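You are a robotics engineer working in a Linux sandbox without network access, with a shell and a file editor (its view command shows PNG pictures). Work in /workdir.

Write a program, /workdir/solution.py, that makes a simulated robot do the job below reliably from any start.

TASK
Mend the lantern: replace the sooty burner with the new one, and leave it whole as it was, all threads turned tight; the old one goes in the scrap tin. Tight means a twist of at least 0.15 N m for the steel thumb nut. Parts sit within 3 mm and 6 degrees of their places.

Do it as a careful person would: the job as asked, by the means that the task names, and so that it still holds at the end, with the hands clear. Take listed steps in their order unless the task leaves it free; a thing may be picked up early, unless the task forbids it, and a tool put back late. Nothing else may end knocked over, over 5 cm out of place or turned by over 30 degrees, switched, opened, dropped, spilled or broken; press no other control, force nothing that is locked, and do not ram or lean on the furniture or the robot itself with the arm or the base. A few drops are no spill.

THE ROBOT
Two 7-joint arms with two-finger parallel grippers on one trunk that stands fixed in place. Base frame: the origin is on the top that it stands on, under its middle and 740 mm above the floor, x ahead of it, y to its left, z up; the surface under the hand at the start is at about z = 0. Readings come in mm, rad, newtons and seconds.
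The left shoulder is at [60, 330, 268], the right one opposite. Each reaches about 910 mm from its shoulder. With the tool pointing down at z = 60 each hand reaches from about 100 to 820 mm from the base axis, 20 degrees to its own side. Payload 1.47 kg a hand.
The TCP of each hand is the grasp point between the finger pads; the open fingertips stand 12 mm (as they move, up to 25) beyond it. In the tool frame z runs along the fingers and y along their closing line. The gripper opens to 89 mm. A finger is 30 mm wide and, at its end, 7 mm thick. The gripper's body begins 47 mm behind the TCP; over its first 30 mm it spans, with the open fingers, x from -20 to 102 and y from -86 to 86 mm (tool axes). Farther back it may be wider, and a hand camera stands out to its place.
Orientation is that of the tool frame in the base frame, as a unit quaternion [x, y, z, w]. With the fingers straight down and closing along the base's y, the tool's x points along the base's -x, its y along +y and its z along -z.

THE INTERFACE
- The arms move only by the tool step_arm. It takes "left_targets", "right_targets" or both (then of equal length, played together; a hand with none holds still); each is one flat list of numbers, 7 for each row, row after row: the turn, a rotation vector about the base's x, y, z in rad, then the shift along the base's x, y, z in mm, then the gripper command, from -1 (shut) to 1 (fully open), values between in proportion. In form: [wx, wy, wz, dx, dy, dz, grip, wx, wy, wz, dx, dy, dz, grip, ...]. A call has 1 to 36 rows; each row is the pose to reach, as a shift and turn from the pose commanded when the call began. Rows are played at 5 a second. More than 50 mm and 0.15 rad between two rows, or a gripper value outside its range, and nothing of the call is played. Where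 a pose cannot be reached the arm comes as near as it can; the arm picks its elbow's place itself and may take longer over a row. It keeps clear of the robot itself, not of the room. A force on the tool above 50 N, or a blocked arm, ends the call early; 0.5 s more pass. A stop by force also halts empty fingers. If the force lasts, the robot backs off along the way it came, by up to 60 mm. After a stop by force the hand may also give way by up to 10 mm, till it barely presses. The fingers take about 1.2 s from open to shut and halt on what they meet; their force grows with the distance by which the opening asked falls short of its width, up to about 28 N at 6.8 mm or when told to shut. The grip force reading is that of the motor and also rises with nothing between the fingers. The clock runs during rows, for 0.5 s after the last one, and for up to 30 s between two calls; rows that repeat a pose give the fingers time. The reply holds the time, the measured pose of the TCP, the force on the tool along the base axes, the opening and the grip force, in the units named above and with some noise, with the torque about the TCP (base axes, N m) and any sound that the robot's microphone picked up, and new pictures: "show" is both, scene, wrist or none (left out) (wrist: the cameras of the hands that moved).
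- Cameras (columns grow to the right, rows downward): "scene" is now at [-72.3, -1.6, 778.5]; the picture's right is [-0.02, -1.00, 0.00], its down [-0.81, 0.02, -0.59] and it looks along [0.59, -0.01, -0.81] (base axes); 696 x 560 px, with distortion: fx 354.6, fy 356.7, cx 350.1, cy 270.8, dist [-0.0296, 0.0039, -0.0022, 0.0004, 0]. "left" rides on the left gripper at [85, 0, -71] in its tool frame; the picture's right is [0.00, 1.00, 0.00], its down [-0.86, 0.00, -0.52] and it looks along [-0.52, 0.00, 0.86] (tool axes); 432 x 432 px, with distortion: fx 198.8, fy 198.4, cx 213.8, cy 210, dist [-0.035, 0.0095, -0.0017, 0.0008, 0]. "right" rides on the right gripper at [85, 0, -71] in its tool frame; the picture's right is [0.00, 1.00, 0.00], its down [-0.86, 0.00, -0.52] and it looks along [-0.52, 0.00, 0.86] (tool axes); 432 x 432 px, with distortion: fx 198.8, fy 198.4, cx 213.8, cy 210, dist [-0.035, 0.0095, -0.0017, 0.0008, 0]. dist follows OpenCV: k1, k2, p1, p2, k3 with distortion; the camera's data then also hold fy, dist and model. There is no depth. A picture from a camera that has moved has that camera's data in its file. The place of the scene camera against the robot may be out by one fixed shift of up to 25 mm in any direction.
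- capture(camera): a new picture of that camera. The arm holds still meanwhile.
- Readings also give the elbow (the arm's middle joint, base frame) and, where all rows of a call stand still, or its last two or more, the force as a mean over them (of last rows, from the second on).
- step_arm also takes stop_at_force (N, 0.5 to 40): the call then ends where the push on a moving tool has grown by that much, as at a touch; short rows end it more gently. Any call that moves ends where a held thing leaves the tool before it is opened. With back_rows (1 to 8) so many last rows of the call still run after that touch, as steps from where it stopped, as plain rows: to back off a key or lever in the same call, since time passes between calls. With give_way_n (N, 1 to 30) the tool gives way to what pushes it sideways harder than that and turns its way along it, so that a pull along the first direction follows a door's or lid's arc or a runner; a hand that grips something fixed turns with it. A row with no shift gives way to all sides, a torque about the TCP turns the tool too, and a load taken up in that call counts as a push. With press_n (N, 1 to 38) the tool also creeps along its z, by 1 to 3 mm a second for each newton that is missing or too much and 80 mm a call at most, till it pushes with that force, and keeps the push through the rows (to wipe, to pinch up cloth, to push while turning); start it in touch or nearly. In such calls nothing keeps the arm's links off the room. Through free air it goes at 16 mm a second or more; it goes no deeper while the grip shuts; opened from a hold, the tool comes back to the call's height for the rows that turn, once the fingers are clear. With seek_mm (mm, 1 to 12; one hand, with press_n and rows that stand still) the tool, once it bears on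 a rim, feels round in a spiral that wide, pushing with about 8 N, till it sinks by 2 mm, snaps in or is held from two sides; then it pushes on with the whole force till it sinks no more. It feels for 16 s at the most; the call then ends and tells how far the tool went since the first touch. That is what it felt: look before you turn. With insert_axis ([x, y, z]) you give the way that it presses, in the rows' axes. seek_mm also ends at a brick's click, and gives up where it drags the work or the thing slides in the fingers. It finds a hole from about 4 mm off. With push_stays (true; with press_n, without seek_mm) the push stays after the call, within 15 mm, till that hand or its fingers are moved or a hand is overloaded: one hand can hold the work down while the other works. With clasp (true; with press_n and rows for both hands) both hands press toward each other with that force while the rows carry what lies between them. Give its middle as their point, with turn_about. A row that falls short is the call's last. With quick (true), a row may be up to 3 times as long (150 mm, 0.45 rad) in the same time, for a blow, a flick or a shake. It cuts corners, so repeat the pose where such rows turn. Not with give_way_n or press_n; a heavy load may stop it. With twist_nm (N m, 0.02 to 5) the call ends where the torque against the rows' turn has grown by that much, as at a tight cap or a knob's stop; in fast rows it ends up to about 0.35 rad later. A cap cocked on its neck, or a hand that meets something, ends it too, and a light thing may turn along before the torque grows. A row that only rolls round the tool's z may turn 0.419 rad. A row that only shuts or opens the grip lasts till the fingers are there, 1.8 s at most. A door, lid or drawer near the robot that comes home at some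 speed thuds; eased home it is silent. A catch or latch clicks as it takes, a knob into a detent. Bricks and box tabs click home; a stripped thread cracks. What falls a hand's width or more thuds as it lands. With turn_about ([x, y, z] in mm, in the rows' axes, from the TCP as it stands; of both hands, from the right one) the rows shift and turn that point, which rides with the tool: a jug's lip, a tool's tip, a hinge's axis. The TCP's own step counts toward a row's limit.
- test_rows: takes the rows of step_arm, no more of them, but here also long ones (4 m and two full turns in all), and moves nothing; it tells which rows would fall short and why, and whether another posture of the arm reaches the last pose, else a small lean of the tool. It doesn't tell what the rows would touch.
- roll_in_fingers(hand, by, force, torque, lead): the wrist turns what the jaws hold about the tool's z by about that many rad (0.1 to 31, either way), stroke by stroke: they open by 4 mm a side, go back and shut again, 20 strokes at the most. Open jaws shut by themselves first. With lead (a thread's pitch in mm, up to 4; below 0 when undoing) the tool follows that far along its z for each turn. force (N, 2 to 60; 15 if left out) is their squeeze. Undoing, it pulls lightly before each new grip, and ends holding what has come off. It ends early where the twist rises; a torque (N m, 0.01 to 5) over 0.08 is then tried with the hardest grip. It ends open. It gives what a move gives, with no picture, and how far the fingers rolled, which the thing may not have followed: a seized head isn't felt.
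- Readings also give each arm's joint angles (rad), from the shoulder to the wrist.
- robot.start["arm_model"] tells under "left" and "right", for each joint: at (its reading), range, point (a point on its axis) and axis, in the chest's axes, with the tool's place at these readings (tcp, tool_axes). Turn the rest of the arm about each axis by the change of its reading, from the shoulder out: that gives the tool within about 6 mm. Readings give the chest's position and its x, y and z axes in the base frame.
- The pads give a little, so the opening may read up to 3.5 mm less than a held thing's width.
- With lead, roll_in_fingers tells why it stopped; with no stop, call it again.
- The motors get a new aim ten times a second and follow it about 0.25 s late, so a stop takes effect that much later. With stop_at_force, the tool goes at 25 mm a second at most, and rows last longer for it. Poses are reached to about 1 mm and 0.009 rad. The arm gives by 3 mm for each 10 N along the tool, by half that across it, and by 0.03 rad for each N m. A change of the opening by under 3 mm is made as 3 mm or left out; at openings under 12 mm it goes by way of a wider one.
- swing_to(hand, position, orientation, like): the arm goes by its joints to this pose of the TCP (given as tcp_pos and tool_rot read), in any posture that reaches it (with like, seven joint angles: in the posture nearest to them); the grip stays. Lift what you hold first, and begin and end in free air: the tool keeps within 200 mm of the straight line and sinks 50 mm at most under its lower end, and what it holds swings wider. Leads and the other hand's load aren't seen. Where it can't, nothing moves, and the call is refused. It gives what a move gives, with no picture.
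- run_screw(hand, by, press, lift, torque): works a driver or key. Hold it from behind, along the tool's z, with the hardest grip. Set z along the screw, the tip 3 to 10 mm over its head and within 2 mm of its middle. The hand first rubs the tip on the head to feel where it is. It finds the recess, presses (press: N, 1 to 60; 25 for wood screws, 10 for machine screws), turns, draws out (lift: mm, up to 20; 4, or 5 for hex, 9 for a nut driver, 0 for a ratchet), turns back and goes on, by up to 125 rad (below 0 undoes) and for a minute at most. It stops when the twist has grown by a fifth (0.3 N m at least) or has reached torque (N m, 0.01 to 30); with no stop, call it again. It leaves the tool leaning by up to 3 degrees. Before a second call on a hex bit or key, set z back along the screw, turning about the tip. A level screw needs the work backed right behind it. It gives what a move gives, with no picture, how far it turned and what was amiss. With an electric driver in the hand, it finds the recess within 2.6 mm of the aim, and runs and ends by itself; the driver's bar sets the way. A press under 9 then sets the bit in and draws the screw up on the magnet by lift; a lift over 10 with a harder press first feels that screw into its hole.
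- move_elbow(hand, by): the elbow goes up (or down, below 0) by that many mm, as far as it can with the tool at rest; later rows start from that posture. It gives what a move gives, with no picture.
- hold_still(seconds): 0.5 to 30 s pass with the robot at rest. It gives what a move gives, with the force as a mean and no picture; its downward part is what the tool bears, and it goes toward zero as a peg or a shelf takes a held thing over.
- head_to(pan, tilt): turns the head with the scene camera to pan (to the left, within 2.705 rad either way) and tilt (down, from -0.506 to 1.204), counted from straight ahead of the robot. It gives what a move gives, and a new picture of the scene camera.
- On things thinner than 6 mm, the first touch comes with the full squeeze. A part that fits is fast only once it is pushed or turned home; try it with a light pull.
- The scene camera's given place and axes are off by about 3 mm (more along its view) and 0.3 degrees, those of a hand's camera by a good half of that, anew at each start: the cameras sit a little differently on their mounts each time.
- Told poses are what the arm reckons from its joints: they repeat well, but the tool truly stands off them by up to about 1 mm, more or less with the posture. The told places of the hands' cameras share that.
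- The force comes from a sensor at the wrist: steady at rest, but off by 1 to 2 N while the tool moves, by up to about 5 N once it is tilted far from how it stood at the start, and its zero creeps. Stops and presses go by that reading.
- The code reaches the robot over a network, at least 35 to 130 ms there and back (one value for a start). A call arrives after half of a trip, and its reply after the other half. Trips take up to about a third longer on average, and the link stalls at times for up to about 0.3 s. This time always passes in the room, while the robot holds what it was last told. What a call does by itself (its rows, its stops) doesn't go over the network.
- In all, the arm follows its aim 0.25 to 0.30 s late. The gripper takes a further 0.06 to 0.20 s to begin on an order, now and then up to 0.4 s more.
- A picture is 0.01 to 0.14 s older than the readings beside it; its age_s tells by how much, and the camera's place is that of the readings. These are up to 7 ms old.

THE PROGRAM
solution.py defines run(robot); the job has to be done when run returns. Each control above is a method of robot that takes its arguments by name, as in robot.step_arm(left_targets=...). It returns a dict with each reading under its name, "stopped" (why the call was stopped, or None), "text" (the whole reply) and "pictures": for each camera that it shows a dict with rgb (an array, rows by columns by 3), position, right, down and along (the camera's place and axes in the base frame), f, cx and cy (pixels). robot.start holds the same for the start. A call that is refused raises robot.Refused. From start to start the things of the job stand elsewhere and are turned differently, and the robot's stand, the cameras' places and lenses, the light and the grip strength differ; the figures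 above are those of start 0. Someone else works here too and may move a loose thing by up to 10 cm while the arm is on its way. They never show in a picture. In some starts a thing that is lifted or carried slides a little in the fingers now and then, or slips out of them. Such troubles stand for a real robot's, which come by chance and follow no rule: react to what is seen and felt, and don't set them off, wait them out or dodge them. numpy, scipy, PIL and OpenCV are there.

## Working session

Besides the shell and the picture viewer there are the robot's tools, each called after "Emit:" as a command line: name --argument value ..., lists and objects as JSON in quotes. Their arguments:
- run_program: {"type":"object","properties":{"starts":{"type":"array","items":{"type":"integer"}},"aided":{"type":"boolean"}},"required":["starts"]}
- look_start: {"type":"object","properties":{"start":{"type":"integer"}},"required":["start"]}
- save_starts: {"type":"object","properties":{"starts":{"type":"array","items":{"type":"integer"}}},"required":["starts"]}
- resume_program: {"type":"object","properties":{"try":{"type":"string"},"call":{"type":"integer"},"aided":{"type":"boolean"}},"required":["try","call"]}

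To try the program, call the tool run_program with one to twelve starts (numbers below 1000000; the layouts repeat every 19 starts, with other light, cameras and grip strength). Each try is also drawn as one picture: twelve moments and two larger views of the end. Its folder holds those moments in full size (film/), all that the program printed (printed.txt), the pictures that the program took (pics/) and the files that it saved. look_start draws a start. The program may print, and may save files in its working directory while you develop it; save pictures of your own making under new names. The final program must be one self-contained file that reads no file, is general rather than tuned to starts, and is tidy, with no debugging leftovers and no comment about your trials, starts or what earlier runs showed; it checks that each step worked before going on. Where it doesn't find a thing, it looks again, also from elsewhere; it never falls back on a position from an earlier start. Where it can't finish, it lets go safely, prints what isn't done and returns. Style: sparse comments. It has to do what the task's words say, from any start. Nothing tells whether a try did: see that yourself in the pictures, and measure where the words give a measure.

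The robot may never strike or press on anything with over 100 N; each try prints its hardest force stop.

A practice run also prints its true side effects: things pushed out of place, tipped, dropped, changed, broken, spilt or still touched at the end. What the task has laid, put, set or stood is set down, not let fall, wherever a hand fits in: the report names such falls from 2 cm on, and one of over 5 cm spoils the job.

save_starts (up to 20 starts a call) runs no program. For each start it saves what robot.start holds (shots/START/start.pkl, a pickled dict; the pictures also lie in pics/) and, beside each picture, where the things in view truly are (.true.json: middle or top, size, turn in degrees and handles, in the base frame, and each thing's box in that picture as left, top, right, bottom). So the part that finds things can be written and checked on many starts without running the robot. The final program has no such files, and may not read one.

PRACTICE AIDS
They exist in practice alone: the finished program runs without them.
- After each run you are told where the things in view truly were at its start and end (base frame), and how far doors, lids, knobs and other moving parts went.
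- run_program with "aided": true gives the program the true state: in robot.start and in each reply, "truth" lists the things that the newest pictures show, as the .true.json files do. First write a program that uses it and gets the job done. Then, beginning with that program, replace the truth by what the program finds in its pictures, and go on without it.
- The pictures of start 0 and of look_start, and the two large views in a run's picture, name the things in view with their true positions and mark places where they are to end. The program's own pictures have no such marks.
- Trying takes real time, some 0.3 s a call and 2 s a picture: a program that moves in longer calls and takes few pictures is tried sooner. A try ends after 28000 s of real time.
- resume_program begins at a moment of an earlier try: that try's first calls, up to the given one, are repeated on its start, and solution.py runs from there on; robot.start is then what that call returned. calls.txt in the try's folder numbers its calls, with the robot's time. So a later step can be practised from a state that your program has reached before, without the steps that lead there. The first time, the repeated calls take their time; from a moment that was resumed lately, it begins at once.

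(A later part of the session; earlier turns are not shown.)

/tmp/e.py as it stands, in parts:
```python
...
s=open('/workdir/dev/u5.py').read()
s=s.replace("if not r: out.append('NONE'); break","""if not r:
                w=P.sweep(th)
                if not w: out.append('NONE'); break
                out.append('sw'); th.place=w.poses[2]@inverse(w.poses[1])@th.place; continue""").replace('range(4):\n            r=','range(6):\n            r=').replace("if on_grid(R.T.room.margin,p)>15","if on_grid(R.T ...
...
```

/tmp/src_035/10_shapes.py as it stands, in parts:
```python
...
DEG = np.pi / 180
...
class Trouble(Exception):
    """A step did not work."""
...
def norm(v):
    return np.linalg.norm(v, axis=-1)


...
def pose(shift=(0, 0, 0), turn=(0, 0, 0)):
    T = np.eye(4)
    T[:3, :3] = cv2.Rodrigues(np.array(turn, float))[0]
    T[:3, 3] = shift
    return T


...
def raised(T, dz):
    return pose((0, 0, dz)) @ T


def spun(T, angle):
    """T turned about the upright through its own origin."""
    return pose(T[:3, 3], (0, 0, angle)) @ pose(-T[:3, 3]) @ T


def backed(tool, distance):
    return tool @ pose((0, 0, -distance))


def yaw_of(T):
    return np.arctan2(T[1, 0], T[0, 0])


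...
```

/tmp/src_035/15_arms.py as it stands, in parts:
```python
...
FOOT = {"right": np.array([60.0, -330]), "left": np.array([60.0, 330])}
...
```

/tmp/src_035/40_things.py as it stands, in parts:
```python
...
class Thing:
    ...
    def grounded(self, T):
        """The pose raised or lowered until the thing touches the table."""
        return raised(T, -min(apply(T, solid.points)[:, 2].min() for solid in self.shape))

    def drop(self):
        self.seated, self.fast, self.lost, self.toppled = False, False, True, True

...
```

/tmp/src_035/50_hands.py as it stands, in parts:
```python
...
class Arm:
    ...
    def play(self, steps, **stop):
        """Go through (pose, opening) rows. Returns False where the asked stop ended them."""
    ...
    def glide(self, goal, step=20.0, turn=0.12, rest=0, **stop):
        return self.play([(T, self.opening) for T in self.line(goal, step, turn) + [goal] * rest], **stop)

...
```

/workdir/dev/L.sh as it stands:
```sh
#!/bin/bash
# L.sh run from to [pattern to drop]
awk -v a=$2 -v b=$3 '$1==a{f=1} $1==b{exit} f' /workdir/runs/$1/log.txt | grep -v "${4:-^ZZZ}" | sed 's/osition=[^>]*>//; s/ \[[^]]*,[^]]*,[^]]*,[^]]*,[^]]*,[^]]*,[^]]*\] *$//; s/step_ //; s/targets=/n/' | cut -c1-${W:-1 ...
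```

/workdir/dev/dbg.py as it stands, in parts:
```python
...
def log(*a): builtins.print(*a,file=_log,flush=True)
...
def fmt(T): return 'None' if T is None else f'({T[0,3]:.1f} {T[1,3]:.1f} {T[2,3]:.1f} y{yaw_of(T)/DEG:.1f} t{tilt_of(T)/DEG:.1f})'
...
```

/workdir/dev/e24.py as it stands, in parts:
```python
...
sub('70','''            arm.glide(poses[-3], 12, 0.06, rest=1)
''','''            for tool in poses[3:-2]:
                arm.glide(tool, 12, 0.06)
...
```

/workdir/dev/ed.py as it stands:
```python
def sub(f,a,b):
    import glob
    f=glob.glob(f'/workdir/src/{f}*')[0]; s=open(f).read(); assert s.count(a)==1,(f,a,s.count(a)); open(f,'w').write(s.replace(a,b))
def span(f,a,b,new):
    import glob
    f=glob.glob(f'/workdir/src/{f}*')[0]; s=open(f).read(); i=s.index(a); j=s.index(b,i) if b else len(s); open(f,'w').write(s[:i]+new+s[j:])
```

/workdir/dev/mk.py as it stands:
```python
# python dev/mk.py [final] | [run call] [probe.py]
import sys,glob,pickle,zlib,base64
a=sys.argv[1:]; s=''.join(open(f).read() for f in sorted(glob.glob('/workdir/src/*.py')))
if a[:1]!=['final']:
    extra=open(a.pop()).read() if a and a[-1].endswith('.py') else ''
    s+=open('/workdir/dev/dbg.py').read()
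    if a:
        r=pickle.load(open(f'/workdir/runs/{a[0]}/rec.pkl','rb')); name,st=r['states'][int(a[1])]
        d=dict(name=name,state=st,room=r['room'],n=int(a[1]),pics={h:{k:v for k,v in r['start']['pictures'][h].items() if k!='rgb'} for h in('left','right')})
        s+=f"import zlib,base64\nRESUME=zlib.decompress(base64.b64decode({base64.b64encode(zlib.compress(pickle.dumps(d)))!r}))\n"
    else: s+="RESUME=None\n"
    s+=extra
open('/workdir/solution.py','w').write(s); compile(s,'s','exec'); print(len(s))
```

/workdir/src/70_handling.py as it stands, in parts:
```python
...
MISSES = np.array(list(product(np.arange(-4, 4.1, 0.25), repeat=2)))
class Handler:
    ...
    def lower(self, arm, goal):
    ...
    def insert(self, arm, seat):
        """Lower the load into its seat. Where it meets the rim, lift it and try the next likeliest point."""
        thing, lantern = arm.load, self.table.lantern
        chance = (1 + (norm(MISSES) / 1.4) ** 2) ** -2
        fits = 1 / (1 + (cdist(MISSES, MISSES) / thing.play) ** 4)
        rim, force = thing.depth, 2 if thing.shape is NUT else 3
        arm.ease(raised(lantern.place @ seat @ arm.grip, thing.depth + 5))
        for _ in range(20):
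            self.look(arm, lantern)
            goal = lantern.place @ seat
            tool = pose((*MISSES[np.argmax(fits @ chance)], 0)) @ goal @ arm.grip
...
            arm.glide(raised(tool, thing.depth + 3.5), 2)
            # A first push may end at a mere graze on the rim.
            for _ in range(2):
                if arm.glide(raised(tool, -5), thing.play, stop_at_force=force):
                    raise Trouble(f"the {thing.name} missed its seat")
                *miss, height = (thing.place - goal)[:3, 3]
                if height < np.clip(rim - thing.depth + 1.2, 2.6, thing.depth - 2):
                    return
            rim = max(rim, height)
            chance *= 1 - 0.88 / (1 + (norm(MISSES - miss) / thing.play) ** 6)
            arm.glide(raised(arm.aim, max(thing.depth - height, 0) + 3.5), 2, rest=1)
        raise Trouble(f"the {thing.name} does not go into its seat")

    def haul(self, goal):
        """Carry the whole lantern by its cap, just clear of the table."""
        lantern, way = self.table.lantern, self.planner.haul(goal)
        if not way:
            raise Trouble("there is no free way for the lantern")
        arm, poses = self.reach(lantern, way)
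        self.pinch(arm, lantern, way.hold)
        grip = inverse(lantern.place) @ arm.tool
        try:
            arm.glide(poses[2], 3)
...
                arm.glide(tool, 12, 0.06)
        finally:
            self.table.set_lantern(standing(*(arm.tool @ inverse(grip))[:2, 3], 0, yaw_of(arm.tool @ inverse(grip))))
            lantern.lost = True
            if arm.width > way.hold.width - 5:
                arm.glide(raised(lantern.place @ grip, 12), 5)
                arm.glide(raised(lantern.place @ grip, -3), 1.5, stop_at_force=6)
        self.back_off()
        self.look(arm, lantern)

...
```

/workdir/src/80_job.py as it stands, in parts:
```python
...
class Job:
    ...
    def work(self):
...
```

```bash
cd /workdir/dev && cat > e34.py <<'EOF'
from ed import *
sub('70','''            tool = pose((*MISSES[np.argmax(fits @ chance)], 0)) @ goal @ arm.grip
''','''            tool = pose((*MISSES[np.argmax(fits @ chance)], 0)) @ goal @ arm.grip
            if thing is self.table.new:
                # The burner keeps the turn that was seen from higher up, where its knob showed better.
                tool = spun(tool, yaw_of(arm.aim) - yaw_of(tool))
''')
sub('70','''            for tool in poses[3:-2]:''','''            for tool in way.poses[3:-2]:''')
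EOF
python e34.py; cat > q3.py <<'EOF'
class _TimeUp(Exception): pass
def probe(job):
    H=job.handler; T=job.table; rng=np.random.default_rng(int(job.eyes.robot.start['pictures']['left']['rgb'].sum()%100000)+SEED)
    done=set(); lower=H.lower
    def lower2(arm,goal):
        thing=arm.load
        if thing.name in done or rng.random()>PROB[thing.name.split()[-1]]: done.add(thing.name); return lower(arm,goal)
        done.add(thing.name); up=arm.aim; out=up[:2,3]-FOOT[arm.side]; out=out/norm(out)*(1 if norm(out)>480 else -1)
        ang={'nut':rng.uniform(35,50),'hood':48,'globe':32}[thing.name.split()[-1]]*DEG
        R=pose(up[:3,3],ang*np.array([out[1],-out[0],0]))@pose(-up[:3,3]); a=R@up
        h={'nut':rng.uniform(25,60),'hood':12,'globe':3}[thing.name.split()[-1]]
        p=R@thing.place; b=raised(a,(thing.grounded(p)-p)[2,3]+h)
        arm.glide(raised(up,15)); arm.glide(raised(a,15)); arm.glide(b,5,stop_at_force=3)
        log('SLIP',thing.name,fmt(thing.place)); w=min(arm.width+30,89); arm.load=None; thing.drop()
        arm.play([(arm.aim,w)]*5); arm.glide(backed(arm.aim,30)); arm.glide(raised(arm.aim,50)); arm.glide(raised(up,60))
        raise Trouble('toppled on purpose')
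    H.lower=lower2
    succ=job.succeeds
    def succ2(name,*s):
        if _S['t']>TMAX: raise _TimeUp()
        return succ(name,*s)
    job.succeeds=succ2
    steps=job.steps(); job.steps=lambda:[s for s in steps if not('burner' in s[0] and not s[0].startswith('find')) and not s[0].startswith('stand')]
    job.work()
SEED=1; TMAX=2200; PROB={"globe":0.6,"hood":0.6,"nut":0.8}
EOF
cd ..; python dev/mk.py dev/q3.py
```

```text
111200
```

Emit:
run_program --starts '[228,191,230,231,235,236,200,239,202,242,243,246]' --aided true

```text
start 228: the program ran to its end; ended at 1041 s after 571 calls; force stops 0; side effects: none; picture: runs/036_start228/film.png
truly, at the start (base frame, mm): lantern base middle [647.0, 75.0, 84.0], turned -151.0 degrees; new burner middle [400.0, -20.0, 21.0], turned 110.0 degrees; lantern globe middle [647.0, 75.0, 100.0], turned -151.0 degrees; lantern hood middle [647.0, 75.0, 178.0], turned -151.0 degrees; steel thumb nut middle [693.0, 100.0, 163.0], turned -151.0 degrees; steel thumb nut middle [602.0, 50.0, 163.0], turned -151.0 degrees; sooty burner middle [644.0, 80.0, 57.0], turned -151.0 degrees; lan scrap top [268.0, 45.0, 4.0], turned -172.0 degrees; scrap tin middle [268.0, 45.0, 14.0], turned -172.0 degrees
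truly, at the end (base frame, mm): lantern base middle [646.0, 74.0, 84.0], turned -153.0 degrees; new burner middle [400.0, -20.0, 21.0], turned 110.0 degrees; lantern globe middle [647.0, 74.0, 100.0], turned 58.0 degrees; lantern hood middle [647.0, 74.0, 178.0], turned -153.0 degrees; steel thumb nut middle [692.0, 97.0, 163.0], turned -142.0 degrees; steel thumb nut middle [600.0, 50.0, 163.0], turned -155.0 degrees; sooty burner middle [644.0, 79.0, 57.0], turned -154.0 degrees; lan scrap top [268.0, 45.0, 4.0], turned -172.0 degrees; scrap tin middle [268.0, 45.0, 14.0], turned -172.0 degrees
[117] While trying to take off the first thumb nut: toppled on purpose
[269] While trying to take off the globe: toppled on purpose
[307] While trying to fit the globe: there is no free way for the left arm
[571] The lantern is mended.

start 191: the program ran to its end; ended at 1280 s after 692 calls; force stops 0; side effects: none; picture: runs/036_start191/film.png
truly, at the start (base frame, mm): lantern base middle [330.0, 72.0, 84.0], turned -134.0 degrees; new burner middle [128.0, 25.0, 21.0], turned -80.0 degrees; lantern globe middle [330.0, 72.0, 100.0], turned -134.0 degrees; lantern hood middle [330.0, 72.0, 178.0], turned -134.0 degrees; steel thumb nut middle [366.0, 110.0, 163.0], turned -134.0 degrees; steel thumb nut middle [294.0, 35.0, 163.0], turned -134.0 degrees; sooty burner middle [325.0, 77.0, 57.0], turned -134.0 degrees; lan scrap top [66.0, -136.0, 4.0], turned -148.0 degrees; lantern leaflet middle [608.0, 4.0, 133.0], turned -138.0 degrees
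truly, at the end (base frame, mm): lantern base middle [379.0, 334.0, 84.0], turned -133.0 degrees; new burner middle [128.0, 25.0, 21.0], turned -80.0 degrees; lantern globe middle [621.0, 457.0, 36.0], turned -75.0 degrees; lantern hood middle [284.0, 141.0, 34.0], turned -119.0 degrees; steel thumb nut middle [363.0, 498.0, 8.0], turned -111.0 degrees; steel thumb nut middle [481.0, 212.0, 11.0], turned -55.0 degrees; lan scrap top [66.0, -136.0, 4.0], turned -148.0 degrees; lantern leaflet middle [608.0, 4.0, 133.0], turned -138.0 degrees
[141] While trying to take off the first thumb nut: toppled on purpose
[249] While trying to take off the second thumb nut: toppled on purpose
[291] While trying to take off the hood: toppled on purpose
[337] While trying to take off the globe: toppled on purpose
[364] While trying to fit the globe: the fingers met something on their way to the globe
[391] While trying to fit the globe: the fingers met something on their way to the globe
[418] While trying to fit the globe: the fingers met something on their way to the globe
[445] While trying to fit the globe: the fingers met something on their way to the globe
[472] While trying to fit the globe: the fingers met something on their way to the globe
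[499] While trying to fit the globe: the fingers met something on their way to the globe
[526] While trying to fit the globe: the fingers met something on their way to the globe
[657] While trying to fit the globe: there is no free way for the left arm
[663] While trying to fit the globe: there is no free way for the left arm
[669] While trying to fit the globe: there is no free way for the left arm
[675] While trying to fit the globe: there is no free way for the left arm
[681] While trying to fit the globe: there is no free way for the left arm
[687] While trying to let go safely: there is no free way for the left arm
[692] Not done: fit the globe; fit the hood; fit the first thumb nut; fit the second thumb nut; move the hands clear

start 230: the program ran to its end; ended at 1575 s after 855 calls; force stops 1, the hardest at 60 N; side effects: none; picture: runs/036_start230/film.png
truly, at the start (base frame, mm): lantern base middle [684.0, 32.0, 84.0], turned -131.0 degrees; new burner middle [445.0, -33.0, 21.0], turned -134.0 degrees; lantern globe middle [684.0, 32.0, 100.0], turned -131.0 degrees; lantern hood middle [684.0, 32.0, 178.0], turned -131.0 degrees; steel thumb nut middle [718.0, 72.0, 163.0], turned -131.0 degrees; steel thumb nut middle [650.0, -7.0, 163.0], turned -131.0 degrees; sooty burner middle [679.0, 36.0, 57.0], turned -131.0 degrees; lan scrap top [297.0, 103.0, 4.0], turned 149.0 degrees; scrap tin middle [297.0, 103.0, 14.0], turned 149.0 degrees
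truly, at the end (base frame, mm): lantern base middle [623.0, 125.0, 84.0], turned -135.0 degrees; new burner middle [445.0, -33.0, 21.0], turned -134.0 degrees; lantern globe middle [624.0, 126.0, 100.0], turned -135.0 degrees; lantern hood middle [624.0, 126.0, 178.0], turned -136.0 degrees; steel thumb nut middle [660.0, 162.0, 163.0], turned 56.0 degrees; sooty burner middle [619.0, 130.0, 57.0], turned -135.0 degrees; lan scrap top [297.0, 103.0, 4.0], turned 149.0 degrees
[136] While trying to take off the first thumb nut: toppled on purpose
[246] While trying to take off the second thumb nut: toppled on purpose
[289] While trying to take off the hood: toppled on purpose
[398] While trying to fit the first thumb nut: the first thumb nut slipped out of the fingers
[855] The lantern is mended.

start 231: the program ran to its end; ended at 1328 s after 729 calls; force stops 0; side effects: none; picture: runs/036_start231/film.png
truly, at the start (base frame, mm): lantern base middle [38.0, 187.0, 84.0], turned -101.0 degrees; new burner middle [212.0, 52.0, 21.0], turned 144.0 degrees; lantern globe middle [38.0, 187.0, 100.0], turned -101.0 degrees; lantern hood middle [38.0, 187.0, 178.0], turned -101.0 degrees; steel thumb nut middle [48.0, 238.0, 163.0], turned -101.0 degrees; steel thumb nut middle [28.0, 136.0, 163.0], turned -101.0 degrees; sooty burner middle [32.0, 189.0, 57.0], turned -101.0 degrees; lan scrap top [83.0, -143.0, 4.0], turned -105.0 degrees; lantern leaflet middle [350.0, 487.0, 133.0], turned -88.0 degrees
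truly, at the end (base frame, mm): lantern base middle [310.0, -156.0, 84.0], turned -101.0 degrees; new burner middle [212.0, 52.0, 21.0], turned 144.0 degrees; lantern globe middle [310.0, -156.0, 100.0], turned -52.0 degrees; lantern hood middle [309.0, -155.0, 178.0], turned -100.0 degrees; steel thumb nut middle [319.0, -105.0, 163.0], turned -141.0 degrees; steel thumb nut middle [300.0, -207.0, 163.0], turned -104.0 degrees; sooty burner middle [303.0, -154.0, 57.0], turned -101.0 degrees; lan scrap top [83.0, -143.0, 4.0], turned -105.0 degrees; lantern leaflet middle [350.0, 487.0, 133.0], turned -88.0 degrees
[140] While trying to take off the first thumb nut: toppled on purpose
[250] While trying to take off the second thumb nut: toppled on purpose
[318] While trying to take off the globe: toppled on purpose
[399] While trying to fit the globe: there is no free way for the left arm
[729] The lantern is mended.

start 235: the program ran to its end; ended at 1293 s after 644 calls; force stops 1, the hardest at 73 N; side effects: none; picture: runs/036_start235/film.png
truly, at the start (base frame, mm): lantern base middle [620.0, -7.0, 84.0], turned -158.0 degrees; new burner middle [569.0, 137.0, 21.0], turned 82.0 degrees; lantern globe middle [620.0, -7.0, 100.0], turned -158.0 degrees; lantern hood middle [620.0, -7.0, 178.0], turned -158.0 degrees; steel thumb nut middle [668.0, 13.0, 163.0], turned -158.0 degrees; steel thumb nut middle [572.0, -26.0, 163.0], turned -158.0 degrees; sooty burner middle [617.0, -1.0, 57.0], turned -158.0 degrees; lan scrap top [401.0, 13.0, 4.0], turned 12.0 degrees; scrap tin middle [401.0, 13.0, 14.0], turned 12.0 degrees
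truly, at the end (base frame, mm): lantern base middle [368.0, -161.0, 84.0], turned -159.0 degrees; new burner middle [569.0, 137.0, 21.0], turned 82.0 degrees; lantern globe middle [368.0, -161.0, 100.0], turned 19.0 degrees; lantern hood middle [368.0, -160.0, 178.0], turned -160.0 degrees; steel thumb nut middle [416.0, -143.0, 163.0], turned 122.0 degrees; steel thumb nut middle [319.0, -179.0, 163.0], turned -148.0 degrees; sooty burner middle [366.0, -156.0, 57.0], turned -161.0 degrees; lan scrap top [401.0, 13.0, 4.0], turned 12.0 degrees
[226] While trying to take off the second thumb nut: toppled on purpose
[306] While trying to take off the globe: toppled on purpose
[644] The lantern is mended.

start 236: the program ran to its end; ended at 926 s after 498 calls; force stops 0; side effects: none; picture: runs/036_start236/film.png
truly, at the start (base frame, mm): lantern base middle [234.0, 402.0, 84.0], turned -111.0 degrees; new burner middle [222.0, 235.0, 21.0], turned -176.0 degrees; lantern globe middle [234.0, 402.0, 100.0], turned -111.0 degrees; lantern hood middle [234.0, 402.0, 178.0], turned -111.0 degrees; steel thumb nut middle [253.0, 450.0, 163.0], turned -111.0 degrees; steel thumb nut middle [215.0, 354.0, 163.0], turned -111.0 degrees; sooty burner middle [228.0, 404.0, 57.0], turned -111.0 degrees; lan scrap top [34.0, 141.0, 4.0], turned -146.0 degrees
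truly, at the end (base frame, mm): lantern base middle [98.0, 650.0, 84.0], turned -115.0 degrees; new burner middle [222.0, 235.0, 21.0], turned -176.0 degrees; lantern globe middle [98.0, 651.0, 100.0], turned -115.0 degrees; lantern hood middle [98.0, 651.0, 178.0], turned -115.0 degrees; steel thumb nut middle [120.0, 697.0, 163.0], turned -101.0 degrees; steel thumb nut middle [76.0, 603.0, 163.0], turned -148.0 degrees; sooty burner middle [92.0, 653.0, 57.0], turned -115.0 degrees; lan scrap top [34.0, 141.0, 4.0], turned -146.0 degrees
[137] While trying to take off the first thumb nut: toppled on purpose
[498] The lantern is mended.

start 200: the program ran to its end; ended at 1346 s after 772 calls; force stops 0; side effects: none; picture: runs/036_start200/film.png
truly, at the start (base frame, mm): lantern base middle [356.0, 72.0, 84.0], turned -168.0 degrees; new burner middle [215.0, 160.0, 21.0], turned 82.0 degrees; lantern globe middle [356.0, 72.0, 100.0], turned -168.0 degrees; lantern hood middle [356.0, 72.0, 178.0], turned -168.0 degrees; steel thumb nut middle [407.0, 82.0, 163.0], turned -168.0 degrees; steel thumb nut middle [305.0, 62.0, 163.0], turned -168.0 degrees; sooty burner middle [355.0, 78.0, 57.0], turned -168.0 degrees; lan scrap top [169.0, -47.0, 4.0], turned -113.0 degrees; scrap tin middle [169.0, -47.0, 14.0], turned -113.0 degrees
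truly, at the end (base frame, mm): lantern base middle [355.0, 72.0, 84.0], turned -170.0 degrees; new burner middle [215.0, 160.0, 21.0], turned 82.0 degrees; lantern globe middle [355.0, 73.0, 100.0], turned -94.0 degrees; lantern hood middle [355.0, 73.0, 178.0], turned -170.0 degrees; steel thumb nut middle [406.0, 82.0, 163.0], turned 51.0 degrees; steel thumb nut middle [303.0, 63.0, 163.0], turned -112.0 degrees; sooty burner middle [354.0, 78.0, 57.0], turned -170.0 degrees; lan scrap top [169.0, -47.0, 4.0], turned -113.0 degrees
[120] While trying to take off the first thumb nut: toppled on purpose
[230] While trying to take off the second thumb nut: toppled on purpose
[297] While trying to take off the globe: toppled on purpose
[446] While trying to fit the first thumb nut: the first thumb nut slipped out of the fingers
[609] While trying to fit the second thumb nut: the second thumb nut slipped out of the fingers
[648] While trying to fit the second thumb nut: the second thumb nut slipped out of the fingers
[772] The lantern is mended.

start 239: the program ran to its end; ended at 639 s after 360 calls; force stops 0; side effects: none; picture: runs/036_start239/film.png
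truly, at the start (base frame, mm): lantern base middle [194.0, -78.0, 84.0], turned 58.0 degrees; new burner middle [-88.0, -97.0, 21.0], turned -164.0 degrees; lantern globe middle [194.0, -78.0, 100.0], turned 58.0 degrees; lantern hood middle [194.0, -78.0, 178.0], turned 58.0 degrees; steel thumb nut middle [167.0, -122.0, 163.0], turned 58.0 degrees; steel thumb nut middle [222.0, -34.0, 163.0], turned 58.0 degrees; sooty burner middle [200.0, -81.0, 57.0], turned 58.0 degrees; lan scrap top [89.0, 82.0, 4.0], turned 124.0 degrees
truly, at the end (base frame, mm): lantern base middle [240.0, 95.0, 84.0], turned 138.0 degrees; new burner middle [-88.0, -97.0, 21.0], turned -164.0 degrees; lantern globe middle [239.0, 95.0, 100.0], turned 139.0 degrees; lantern hood middle [262.0, 111.0, 177.0], turned 116.0 degrees; steel thumb nut middle [199.0, -68.0, 8.0], turned 135.0 degrees; steel thumb nut middle [484.0, 91.0, 8.0], turned 170.0 degrees; sooty burner middle [243.0, 99.0, 57.0], turned 140.0 degrees; lan scrap top [89.0, 82.0, 4.0], turned 124.0 degrees
[230] While trying to take off the second thumb nut: toppled on purpose
[259] While trying to take off the hood: the lantern is not where it was
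[265] While trying to take off the hood: the fingers did not close on the hood
[274] While trying to take off the hood: the fingers did not close on the hood
[283] While trying to take off the hood: the fingers did not close on the hood
[292] While trying to take off the hood: the fingers did not close on the hood
[301] While trying to take off the hood: the fingers did not close on the hood
[310] While trying to take off the hood: the fingers did not close on the hood
[319] While trying to take off the hood: the fingers did not close on the hood
[328] While trying to take off the hood: the fingers did not close on the hood
[337] While trying to take off the hood: the fingers did not close on the hood
[346] While trying to take off the hood: the fingers did not close on the hood
[355] While trying to take off the hood: the fingers did not close on the hood
[360] Not done: take off the hood; take off the globe; fit the globe; fit the hood; fit the first thumb nut; fit the second thumb nut; move the hands clear

start 202: the program ran to its end; ended at 1002 s after 533 calls; force stops 0; side effects: none; picture: runs/036_start202/film.png
truly, at the start (base frame, mm): lantern base middle [291.0, 74.0, 84.0], turned -139.0 degrees; new burner middle [140.0, 188.0, 21.0], turned -114.0 degrees; lantern globe middle [291.0, 74.0, 100.0], turned -139.0 degrees; lantern hood middle [291.0, 74.0, 178.0], turned -139.0 degrees; steel thumb nut middle [330.0, 108.0, 163.0], turned -139.0 degrees; steel thumb nut middle [252.0, 40.0, 163.0], turned -139.0 degrees; sooty burner middle [287.0, 79.0, 57.0], turned -139.0 degrees; lan scrap top [95.0, -116.0, 4.0], turned -170.0 degrees; lantern leaflet middle [599.0, 292.0, 133.0], turned -145.0 degrees
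truly, at the end (base frame, mm): lantern base middle [309.0, -13.0, 84.0], turned -139.0 degrees; new burner middle [140.0, 188.0, 21.0], turned -114.0 degrees; lantern globe middle [309.0, -13.0, 100.0], turned -139.0 degrees; lantern hood middle [309.0, -12.0, 178.0], turned -139.0 degrees; steel thumb nut middle [348.0, 21.0, 163.0], turned -81.0 degrees; steel thumb nut middle [270.0, -47.0, 163.0], turned -59.0 degrees; sooty burner middle [305.0, -8.0, 57.0], turned -139.0 degrees; lan scrap top [95.0, -116.0, 4.0], turned -170.0 degrees; lantern leaflet middle [599.0, 292.0, 133.0], turned -145.0 degrees; scrap tin middle [95.0, -116.0, 14.0], turned -170.0 degrees
[145] While trying to take off the first thumb nut: toppled on purpose
[249] While trying to take off the second thumb nut: toppled on purpose
[533] The lantern is mended.

start 242: the program ran to its end; ended at 1236 s after 692 calls; force stops 0; side effects: none; picture: runs/036_start242/film.png
truly, at the start (base frame, mm): lantern base middle [600.0, -11.0, 84.0], turned -166.0 degrees; new burner middle [400.0, 50.0, 21.0], turned 64.0 degrees; lantern globe middle [600.0, -11.0, 100.0], turned -166.0 degrees; lantern hood middle [600.0, -11.0, 178.0], turned -166.0 degrees; steel thumb nut middle [650.0, 2.0, 163.0], turned -166.0 degrees; steel thumb nut middle [550.0, -24.0, 163.0], turned -166.0 degrees; sooty burner middle [599.0, -5.0, 57.0], turned -166.0 degrees; lan scrap top [392.0, -108.0, 4.0], turned -177.0 degrees; scrap tin middle [392.0, -108.0, 14.0], turned -177.0 degrees
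truly, at the end (base frame, mm): lantern base middle [553.0, 125.0, 84.0], turned -170.0 degrees; new burner middle [400.0, 50.0, 21.0], turned 64.0 degrees; lantern globe middle [553.0, 125.0, 100.0], turned -153.0 degrees; lantern hood middle [554.0, 126.0, 178.0], turned -170.0 degrees; steel thumb nut middle [604.0, 134.0, 163.0], turned -159.0 degrees; steel thumb nut middle [502.0, 116.0, 163.0], turned 154.0 degrees; sooty burner middle [552.0, 131.0, 57.0], turned -170.0 degrees; lan scrap top [392.0, -108.0, 4.0], turned -177.0 degrees; scrap tin middle [392.0, -108.0, 14.0], turned -177.0 degrees
[135] While trying to take off the first thumb nut: toppled on purpose
[244] While trying to take off the second thumb nut: toppled on purpose
[289] While trying to take off the hood: toppled on purpose
[335] While trying to take off the globe: toppled on purpose
[692] The lantern is mended.

start 243: the program ran to its end; ended at 667 s after 378 calls; force stops 0; side effects: none; picture: runs/036_start243/film.png
truly, at the start (base frame, mm): lantern base middle [345.0, -16.0, 84.0], turned 65.0 degrees; new burner middle [100.0, -71.0, 21.0], turned -100.0 degrees; lantern globe middle [345.0, -16.0, 100.0], turned 65.0 degrees; lantern hood middle [345.0, -16.0, 178.0], turned 65.0 degrees; steel thumb nut middle [323.0, -63.0, 163.0], turned 65.0 degrees; steel thumb nut middle [367.0, 32.0, 163.0], turned 65.0 degrees; sooty burner middle [350.0, -18.0, 57.0], turned 65.0 degrees; lan scrap top [160.0, 56.0, 4.0], turned 125.0 degrees; lantern leaflet middle [336.0, -479.0, 133.0], turned 115.0 degrees; scrap tin middle [160.0, 56.0, 14.0], turned 125.0 degrees
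truly, at the end (base frame, mm): lantern base middle [339.0, -14.0, 84.0], turned 64.0 degrees; new burner middle [100.0, -71.0, 21.0], turned -100.0 degrees; lantern globe middle [340.0, -13.0, 100.0], turned 64.0 degrees; lantern hood middle [360.0, -30.0, 177.0], turned 44.0 degrees; steel thumb nut middle [275.0, -155.0, 8.0], turned -173.0 degrees; steel thumb nut middle [486.0, -121.0, 8.0], turned 85.0 degrees; sooty burner middle [345.0, -17.0, 57.0], turned 64.0 degrees; lan scrap top [160.0, 56.0, 4.0], turned 125.0 degrees; lantern leaflet middle [336.0, -479.0, 133.0], turned 115.0 degrees; scrap tin middle [160.0, 56.0, 14.0], turned 125.0 degrees
[120] While trying to take off the first thumb nut: stopped in row 6 (left hand): the arm was blocked (hand on something outside); the commanded pose is now the measured one
[209] While trying to take off the second thumb nut: the left arm fell short
[210] While trying to take off the second thumb nut: the left arm fell short
[225] While trying to take off the hood: the lantern is not where it was
[228] While trying to take off the hood: the lantern is not where it was
[298] While trying to take off the hood: the fingers met something on their way to the hood
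[305] While trying to take off the hood: the fingers met something on their way to the hood
[312] While trying to take off the hood: the fingers met something on their way to the hood
[320] While trying to take off the hood: the fingers did not close on the hood
[329] While trying to take off the hood: the fingers did not close on the hood
[338] While trying to take off the hood: the fingers did not close on the hood
[347] While trying to take off the hood: the fingers did not close on the hood
[356] While trying to take off the hood: the fingers did not close on the hood
[365] While trying to take off the hood: the fingers did not close on the hood
[374] While trying to take off the hood: the fingers did not close on the hood
[378] Not done: take off the hood; take off the globe; fit the globe; fit the hood; fit the first thumb nut; fit the second thumb nut; move the hands clear

start 246: the program ran to its end; ended at 1725 s after 982 calls; force stops 0; side effects: none; picture: runs/036_start246/film.png
truly, at the start (base frame, mm): lantern base middle [234.0, 222.0, 84.0], turned -56.0 degrees; new burner middle [219.0, -9.0, 21.0], turned -150.0 degrees; lantern globe middle [234.0, 222.0, 100.0], turned -56.0 degrees; lantern hood middle [234.0, 222.0, 178.0], turned -56.0 degrees; steel thumb nut middle [205.0, 265.0, 163.0], turned -56.0 degrees; steel thumb nut middle [264.0, 179.0, 163.0], turned -56.0 degrees; sooty burner middle [229.0, 218.0, 57.0], turned -56.0 degrees; lan scrap top [335.0, -222.0, 4.0], turned -101.0 degrees; lantern leaflet middle [561.0, 251.0, 133.0], turned -102.0 degrees
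truly, at the end (base frame, mm): lantern base middle [238.0, 544.0, 84.0], turned -60.0 degrees; new burner middle [219.0, -9.0, 21.0], turned -150.0 degrees; lantern globe middle [238.0, 546.0, 100.0], turned 105.0 degrees; lantern hood middle [237.0, 545.0, 178.0], turned -60.0 degrees; steel thumb nut middle [212.0, 589.0, 163.0], turned 127.0 degrees; sooty burner middle [233.0, 542.0, 57.0], turned -60.0 degrees; lan scrap top [335.0, -222.0, 4.0], turned -101.0 degrees; scrap tin middle [335.0, -222.0, 14.0], turned -101.0 degrees; lantern leaflet middle [561.0, 251.0, 133.0], turned -102.0 degrees
[122] While trying to take off the first thumb nut: the first thumb nut slipped out of the fingers
[236] While trying to take off the second thumb nut: toppled on purpose
[282] While trying to take off the hood: toppled on purpose
[373] While trying to take off the globe: toppled on purpose
[404] While trying to fit the globe: the fingers met something on their way to the globe
[433] While trying to fit the globe: the fingers met something on their way to the globe
[465] While trying to fit the globe: the fingers met something on their way to the globe
[493] While trying to fit the globe: the fingers met something on their way to the globe
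[579] While trying to fit the globe: there is no free way for the left arm
[982] The lantern is mended.
```

```bash
cd /workdir; for r in 230 235; do echo "== $r"; n=$(grep -n "above\|force limit\|exceed\|over 50\|50 N" runs/036_start$r/log.txt | head -1 | cut -d: -f1); sed -n "$((n-16)),$((n+4))p" runs/036_start$r/log.txt | sed 's/step_ //; s/targets=/n/; s/osition=[^>]*>//' | cut -c1-230; done
```

```text
== 230
== 235sed: invalid option -- '1'
Usage: sed [OPTION]... {script-only-if-no-other-script} [input-file]...

  -n, --quiet, --silent
                 suppress automatic printing of pattern space
      --debug
                 annotate program execution
  -e script, --expression=script
                 add the script to the commands to be executed
  -f script-file, --file=script-file
                 add the contents of script-file to the commands to be executed
  --follow-symlinks
                 follow symlinks when processing in place
  -i[SUFFIX], --in-place[=SUFFIX]
                 edit files in place (makes backup if SUFFIX supplied)
  -l N, --line-length=N
                 specify the desired line-wrap length for the 'l' command
  --posix
                 disable all GNU extensions.
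  -E, -r, --regexp-extended
                 use extended regular expressions in the script
                 (for portability use POSIX -E).
  -s, --separate
                 consider files as separate rather than as a single,
                 continuous long stream.
      --sandbox
                 operate in sandbox mode (disable e/r/w commands).
  -u, --unbuffered
                 load minimal amounts of data from the input files and flush
                 the output buffers more often
  -z, --null-data
                 separate lines by NUL characters
      --help     display this help and exit
      --version  output version information and exit

If no -e, --expression, -f, or --file option is given, then the first
non-option argument is taken as the sed script to interpret.  All
remaining arguments are names of input files; if no input files are
specified, then the standard input is read.

GNU sed home page: <https://www.gnu.org/software/sed/>.
General help using GNU software: <https://www.gnu.org/gethelp/>.
sed: invalid option -- '1'
Usage: sed [OPTION]... {script-only-if-no-other-script} [input-file]...

  -n, --quiet, --silent
                 suppress automatic printing of pattern space
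      --debug
                 annotate program execution
  -e script, --expression=script
                 add the script to the commands to be executed
  -f script-file, --file=script-file
                 add the contents of script-file to the commands to be executed
  --follow-symlinks
                 follow symlinks when processing in place
  -i[SUFFIX], --in-place[=SUFFIX]
                 edit files in place (makes backup if SUFFIX supplied)
  -l N, --line-length=N
                 specify the desired line-wrap length for the 'l' command
  --posix
                 disable all GNU extensions.
  -E, -r, --regexp-extended
                 use extended regular expressions in the script
                 (for portability use POSIX -E).
  -s, --separate
                 consider files as separate rather than as a single,
                 continuous long stream.
      --sandbox
                 operate in sandbox mode (disable e/r/w commands).
  -u, --unbuffered
                 load minimal amounts of data from the input files and flush
                 the output buffers more often
  -z, --null-data
                 separate lines by NUL characters
      --help     display this help and exit
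      --version  output version information and exit

If no -e, --expression, -f, or --file option is given, then the first
non-option argument is taken as the sed script to interpret.  All
remaining arguments are names of input files; if no input files are
specified, then the standard input is read.

GNU sed home page: <https://www.gnu.org/software/sed/>.
General help using GNU software: <https://www.gnu.org/gethelp/>.
```

```bash
cd /workdir && echo == 239; W=130 bash dev/L.sh 036_start239 220 232; echo == 191; W=200 bash dev/L.sh 036_start191 358 366;  grep "FALLEN globe\|RESCUE globe" runs/036_start191/log.txt | sed 's/\[[^]]*\]//g' | cut -c1-190 | tail -12
```

```text
== 239
220 442.7 swing r like=[0.59, -0.28, 0.46, 2.22, 0.13, 1.18, -0.83]  [243.3, 25.3, 255.6] y103.6 F [-0.1, -0.1, 0.2] T 0.02 w 22.4
221 444.2 swing r like=[1.09, -0.19, 0.0, 2.79, 0.0, 0.55, -0.72]  [204.6, -50.3, 65.8] y103.9 F [-0.1, 0.3, 0.2] T 0.03 w 22.4
222 445.1 r n1 -> [204.9, -50.0, 66.2] y103.9 F [0.0, 0.4, 0.2] T 0.03 w 22.4  
223 capture {'camera': 'right'}
  GRIP second thumb nut (205.5 -51.2 36.0 y59.6 t0.1) q0.95[-1.7, 0.0, -0.0] q0.96[-0.1, 0.0, -1.6] err(0.5 -2.2 -1.0 y0) truetilt
224 446.1 r n1 -> [204.7, -50.3, 81.1] y103.9 F [0.0, 0.8, -0.1] T 0.02 w 22.4  
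225 447.9 r n6 -> [205.1, -50.2, 81.5] y111.4 F [1.5, 3.0, -0.3] T 0.05 w 22.4  
226 448.7 r n2 t_force=3 -> [205.2, -50.1, 81.6] y111.5 F [-0.3, 2.0, -0.8] T 0.12 w 22.4  stopped in row 1 (right hand): the forc
SLIP second thumb nut (196.7 -68.3 59.5 y58.6 t40.4)
227 450.9 r n5 -> [205.3, -49.9, 81.9] y111.3 F [-0.1, -0.1, 1.0] T 0.01 w 52.5  
228 451.9 r n2 -> [213.2, -33.6, 104.6] y111.9 F [-1.9, -1.2, 0.0] T 0.23 w 52.5  
229 453.2 r n3 -> [213.6, -33.6, 152.9] y112.0 F [-0.7, 0.5, -5.3] T 0.12 w 52.5  
230 455.0 r n6 -> [204.5, -50.8, 125.7] y103.5 F [0.0, 0.2, 0.8] T 0.02 w 52.5  
PRINT While trying to take off the second thumb nut: toppled on purpose
231 456.2 r n1 -> [204.7, -51.1, 126.7] y103.5 F [0.2, -0.1, 0.6] T 0.02 w 32.3  
== 191
358 capture {'camera': 'left'}
  FALLEN globe True (550.8 413.0 47.1 y-87.7 t102.9) 3 [0.3, 0.45, 0.4, 0.79, 0.9] err(47.8 2.0 75.1 y0) truetilt 104
STEP fit the globe call 358 t 663.0 cpu 52
  RESCUE globe (550.8 413.0 47.1 y-87.7 t102.9) ('left', '(456.1 409.2 34.7 y2.3 t160.0)', '(460.2 510.0 34.3 y-0.0 t160.0)', '(555.0 510.0 46.7 y-89.9 t102.9)', [-0.37, 0.44, 0.0, 2.03, -0.15, 1.0, -
359 668.2 swing l like=[-0.14, 0.03, -0.02, 2.06, 0.0, 1.05, 2.46]  [527.5, 404.6, 207.7] y150.0 F [0.0, -0.2, 0.2] T 0.0 w 88.8
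360 672.0 swing l like=[-0.17, 0.31, 0.0, 2.07, -0.05, 1.11, -0.1]  [472.0, 409.8, 79.5] y2.3 F [0.5, -0.7, -0.2] T -0.05 w 88.8
361 672.8 l n1 -> [472.2, 410.0, 79.9] y2.3 F [0.5, -0.7, -0.2] T -0.05 w 88.8  
362 674.0 l n1 -> [472.2, 410.0, 79.9] y2.3 F [0.6, -0.8, -0.3] T -0.05 w 62.1  
363 674.9 l n1 -> [472.2, 409.9, 79.9] y2.3 F [0.5, -0.8, -0.3] T -0.05 w 62.1  
364 677.8 l n10 t_force=4 -> [456.6, 409.3, 37.3] y2.3 F [0.5, -0.8, -0.2] T -0.06 w 62.1  stopped in row 10 (left hand): the force on the tool changed by as much as was asked; the 
PRINT While trying to fit the globe: the fingers met something on their way to the globe
365 679.0 l n3 -> [464.0, 409.7, 55.9] y2.3 F [0.4, -0.6, -0.2] T -0.04 w 62.1  
  RESCUE globe (550.8 410.8 46.8 y-88.2 t102.9) ('left', '(456.1 407.9 34.4 y1.8 t160.0)', '(555.0 415.2 34.3 y90.0 t160.0)', '(555.0 510.0 46.7 y0.0 t102.9)', )
  FALLEN globe True (550.6 410.8 46.8 y-88.3 t103.1) 3  err(47.6 1.8 75.8 y0) truetilt 103
  RESCUE globe (550.6 410.8 46.8 y-88.3 t103.1) ('left', '(455.9 408.0 34.0 y1.7 t160.0)', '(558.0 338.0 34.1 y45.0 t160.0)', '(625.0 405.0 46.9 y-45.0 t103.1)', )
  FALLEN globe True (550.7 410.8 46.6 y-88.3 t102.7) 3  err(47.7 1.8 75.6 y0) truetilt 103
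  RESCUE globe (550.7 410.8 46.6 y-88.3 t102.7) ('left', '(455.9 407.9 34.3 y1.7 t160.0)', '(460.1 510.0 34.4 y-0.0 t160.0)', '(555.0 510.0 46.6 y-90.0 t102.7)', )
  FALLEN globe False (550.7 410.8 46.6 y-88.3 t102.7) 3  err(48.7 1.8 75.6 y0) truetilt 103
  FALLEN globe False (550.7 410.8 46.6 y-88.3 t102.7) 4  err(102.7 -21.2 68.6 y0) truetilt 103
  FALLEN globe False (550.7 410.8 46.6 y-88.3 t102.7) 4  err(102.7 -21.2 68.6 y0) truetilt 103
  FALLEN globe True (486.8 461.1 46.9 y-53.7 t103.1) 3  err(38.8 29.1 68.9 y0) truetilt 103
  RESCUE globe (486.8 461.1 46.9 y-53.7 t103.1) None
  FALLEN globe True (634.1 470.2 46.8 y-76.1 t102.8) 3  err(46.1 11.2 68.8 y0) truetilt 103
  RESCUE globe (634.1 470.2 46.8 y-76.1 t102.8) ('left', '(533.3 445.4 33.7 y-166.2 t150.0)', '(603.1 580.0 109.4 y0.0 t120.0)', '(590.0 580.0 5.5 y89.5 t12.8)', )
```

```bash
cd /workdir && for r in 230 235; do echo "== $r"; grep -n "stopped\|ended" runs/036_start$r/log.txt | grep -v "as much as was asked\|grew by" | sed 's/osition=[^>]*>//' | cut -c1-260; done; for r in 230 235; do n=$(grep -n "stopped" runs/036_start$r/log.txt | grep -v "as much as was asked\|grew by\|left the" | head -1 | cut -d: -f1); [ -n "$n" ] && sed -n "$((n-14)),$((n+4))p" runs/036_start$r/log.txt | sed 's/step_ //; s/targets=/n/; s/osition=[^>]*>//' | cut -c1-200; echo; done
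```

```text
== 230
467:398 746.7 step_ l targets=2 -> [488.4, 251.3, 48.4] y22.8 F [0.4, 0.1, 0.1] T -0.01 w 0.0  stopped in row 2 (left hand): the held thing left the tool; the commanded pose is now the 
556:475 874.5 swing l like=[-0.02, 0.71, 0.0, 1.87, -0.02, -0.98, 0.0]  [758.1, 423.8, 29.2] y19.9 F [-1.2, -0.3, 0.5] T 0.01 w 22.1 [0.044, 0.84, -0.194, 1.571, 0.089, 0.354, 0.211] stopped (left hand): the force on the tool passed its limit at 60 N (the read
984:PRINT The lantern is mended.
== 235
544:467 891.7 swing l like=[1.13, 0.09, 0.0, 2.42, 0.0, 0.63, -0.85]  [346.9, -146.9, 230.1] y-137.3 F [-0.8, 0.1, -1.4] T 0.01 w 19.9 [0.953, 0.22, 0.07, 1.787, 0.023, 1.044, -1.384] stopped (left hand): the force on the tool passed its limit at 73 N (the rea
740:PRINT The lantern is mended.
463 capture {'camera': 'left'}
  FALLEN first thumb nut True (586.4 296.3 12.2 y86.4 t90.3) 4 [0.34, 0.65, 0.66, 0.46, 0.53, 0.28] err(-7.6 0.3 17.2 y0) truetilt 90
  RESCUE first thumb nut (586.4 296.3 12.2 y86.4 t90.3) ('left', '(606.3 295.1 30.7 y-3.6 t150.0)', '(641.6 335.0 25.5 y0.0 t120.0)', '(660.0 335.0 5.5 y90.0 t0.3)', [-0.02, 0.83, 0.0, 2.31, -0.02, -1
464 854.5 swing l like=[0.03, 0.47, 0.03, 1.72, -0.02, 0.95, -2.04]  [638.4, 297.6, 122.0] y-120.5 F [-0.1, 0.3, -0.2] T 0.0 w 88.8 [0.017, 0.473, 0.045, 1.717, -0.023, 0.953, -2.033] 
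465 857.6 swing l like=[0.06, 1.05, 0.0, 0.86, 0.0, 1.75, 0.0]  [630.2, 293.7, 72.6] y-3.4 F [0.6, -0.3, 0.2] T -0.01 w 88.8 [0.08, 1.051, -0.038, 0.869, 0.03, 1.745, -0.01] 
466 858.4 l n1 -> [630.2, 293.7, 72.5] y-3.6 F [0.7, -0.1, 0.3] T 0.0 w 88.8  
467 860.3 l n1 -> [630.2, 293.7, 72.5] y-3.7 F [0.5, 0.1, 0.3] T 0.01 w 34.4  
468 861.3 l n1 -> [630.2, 293.7, 72.5] y-3.7 F [0.5, 0.0, 0.4] T 0.01 w 34.4  
469 863.9 l n10 t_force=4 -> [606.1, 295.2, 31.5] y-3.7 F [0.7, 0.0, 0.1] T 0.01 w 34.4  
470 865.3 l n1 -> [606.1, 295.5, 30.1] y-3.7 F [0.6, 0.1, 0.0] T 0.01 w 22.1  
471 867.0 l n5 t_force=4 -> [606.5, 295.1, 40.0] y-3.7 F [0.4, 0.1, -0.3] T 0.01 w 22.1  
472 868.0 l n2 -> [606.1, 295.2, 48.8] y-3.7 F [0.6, 0.1, -0.1] T 0.01 w 22.1  
473 869.2 l n3 -> [605.9, 294.9, 66.5] y-3.7 F [0.5, 0.2, -0.4] T 0.02 w 22.1  
474 872.6 swing l like=[0.03, 0.75, -0.0, 1.43, 0.0, 0.96, -0.0]  [698.8, 314.9, 66.2] y-1.6 F [0.1, 0.5, -0.8] T -0.01 w 22.1 [0.031, 0.752, -0.01, 1.429, 0.014, 0.962, -0.014] 
475 874.5 swing l like=[-0.02, 0.71, 0.0, 1.87, -0.02, -0.98, 0.0]  [758.1, 423.8, 29.2] y19.9 F [-1.2, -0.3, 0.5] T 0.01 w 22.1 [0.044, 0.84, -0.194, 1.571, 0.089, 0.354, 0.211] stopped (left hand): 
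476 876.0 swing l like=[0.03, 0.75, -0.01, 1.43, 0.01, 0.96, -0.01]  [698.6, 312.4, 65.4] y-1.8 F [-0.1, -0.6, -1.0] T 0.0 w 22.1 [0.037, 0.752, -0.016, 1.431, 0.017, 0.96, -0.016] 
477 880.8 swing r like=[-0.42, -0.63, 0.44, 1.77, 0.28, 1.94, -0.55]  [314.8, -214.7, 480.1] y34.1 F [0.5, 0.4, 0.4] T -0.01 w 88.8 [-0.408, -0.62, 0.442, 1.763, 0.271, 1.939, -0.536] 
478 882.2 swing r like=[-0.67, -0.93, 0.45, 2.18, 0.37, 1.83, -0.55]  [291.7, -268.6, 389.6] y15.1 F [0.6, 0.6, 0.7] T -0.01 w 88.8 [-0.688, -0.942, 0.457, 2.18, 0.377, 1.833, -0.567] 
479 885.7 swing l like=[0.04, 0.55, -0.02, 1.43, 0.02, 0.96, -0.02]  [725.7, 311.4, 195.9] y-1.7 F [-0.6, -0.2, -0.9] T 0.02 w 22.1 [0.03, 0.552, -0.005, 1.433, 0.012, 0.96, -0.01] 

458 873.2 l n4 -> [368.1, -159.8, 236.9] y-156.9 F [0.0, -0.3, -0.8] T 0.01 w 3.9  
459 capture {'camera': 'left'}
  GRIP hood (365.9 -160.1 164.7 y-156.9 t0.1) q0.78[0.3, -0.0, 0.0] q0.81[0.2, -0.0, 0.7] err(-1.1 0.9 0.7 y0) truetilt 0
  CONFIRM lantern  (366.8 -160.7 0.0 y-156.7 t0.0) q0.94[0.0, -0.0, -0.0] err(-0.2 1.3 0.0 y1) truetilt 0
460 874.3 l n1 -> [369.2, -160.3, 236.5] y-156.9 F [0.0, -0.5, -1.1] T 0.0 w 3.9  
461 876.5 l n23 t_force=3 -> [369.4, -160.7, 231.6] y-156.8 F [0.3, -0.4, -1.0] T -0.01 w 3.9  stopped in row 8 (left hand): the force on the tool changed by as much as was asked; the c
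462 880.7 l n19 t_force=3 -> [369.1, -161.0, 216.1] y-156.4 F [-0.4, 0.0, 0.6] T -0.05 w 3.9  stopped in row 18 (left hand): the force on the tool changed by as much as was asked; the 
463 882.0 l n1 -> [369.1, -161.0, 216.0] y-156.4 F [-0.3, -0.1, 0.2] T 0.01 w 19.9  
464 883.2 l n3 -> [371.3, -159.9, 236.8] y-156.4 F [0.1, -0.3, -0.1] T 0.0 w 19.9  
465 884.6 l n4 -> [375.4, -159.0, 267.8] y-156.4 F [-0.1, -0.2, -0.1] T 0.0 w 19.9  
466 capture {'camera': 'left'}
  CONFIRM lantern  (366.4 -160.7 0.0 y-157.5 t0.0) q0.90[-0.5, -0.1, 0.0] err(-0.6 1.3 0.0 y0) truetilt 0
  CONFIRM hood seated (366.2 -161.0 144.0 y-156.9 t0.0) q0.73[0.3, -0.0, -0.0] err(-0.8 1.0 0.0 y0) truetilt 0
STEP fit the first thumb nut call 466 t 884.6 cpu 123
467 891.7 swing l like=[1.13, 0.09, 0.0, 2.42, 0.0, 0.63, -0.85]  [346.9, -146.9, 230.1] y-137.3 F [-0.8, 0.1, -1.4] T 0.01 w 19.9 [0.953, 0.22, 0.07, 1.787, 0.023, 1.044, -1.384] stopped (left hand):
468 893.0 swing l like=[0.88, 0.4, 0.09, 1.4, 0.09, 1.37, -1.79]  [374.8, -159.4, 267.7] y-156.5 F [0.3, -0.2, -0.2] T 0.0 w 24.2 [0.86, 0.401, 0.113, 1.4, 0.087, 1.374, -1.784] 
469 903.9 swing l like=[0.62, 0.01, 0.2, 2.11, -0.0, 1.03, -2.3]  [373.6, -11.4, 201.3] y-179.4 F [-0.1, -0.2, 0.1] T 0.01 w 24.2 [0.724, 0.01, 0.101, 2.107, 0.002, 1.028, -2.306] 
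470 906.4 swing l like=[1.13, 0.09, 0.0, 2.42, 0.0, 0.63, -0.85]  [240.0, -49.5, 78.0] y-113.1 F [-0.1, -0.2, 0.2] T 0.01 w 24.2 [1.093, 0.091, 0.037, 2.419, -0.009, 0.632, -0.84] 
471 907.7 l n1 -> [240.1, -49.4, 77.9] y-113.3 F [0.0, -0.3, 0.1] T 0.01 w 19.9  
```

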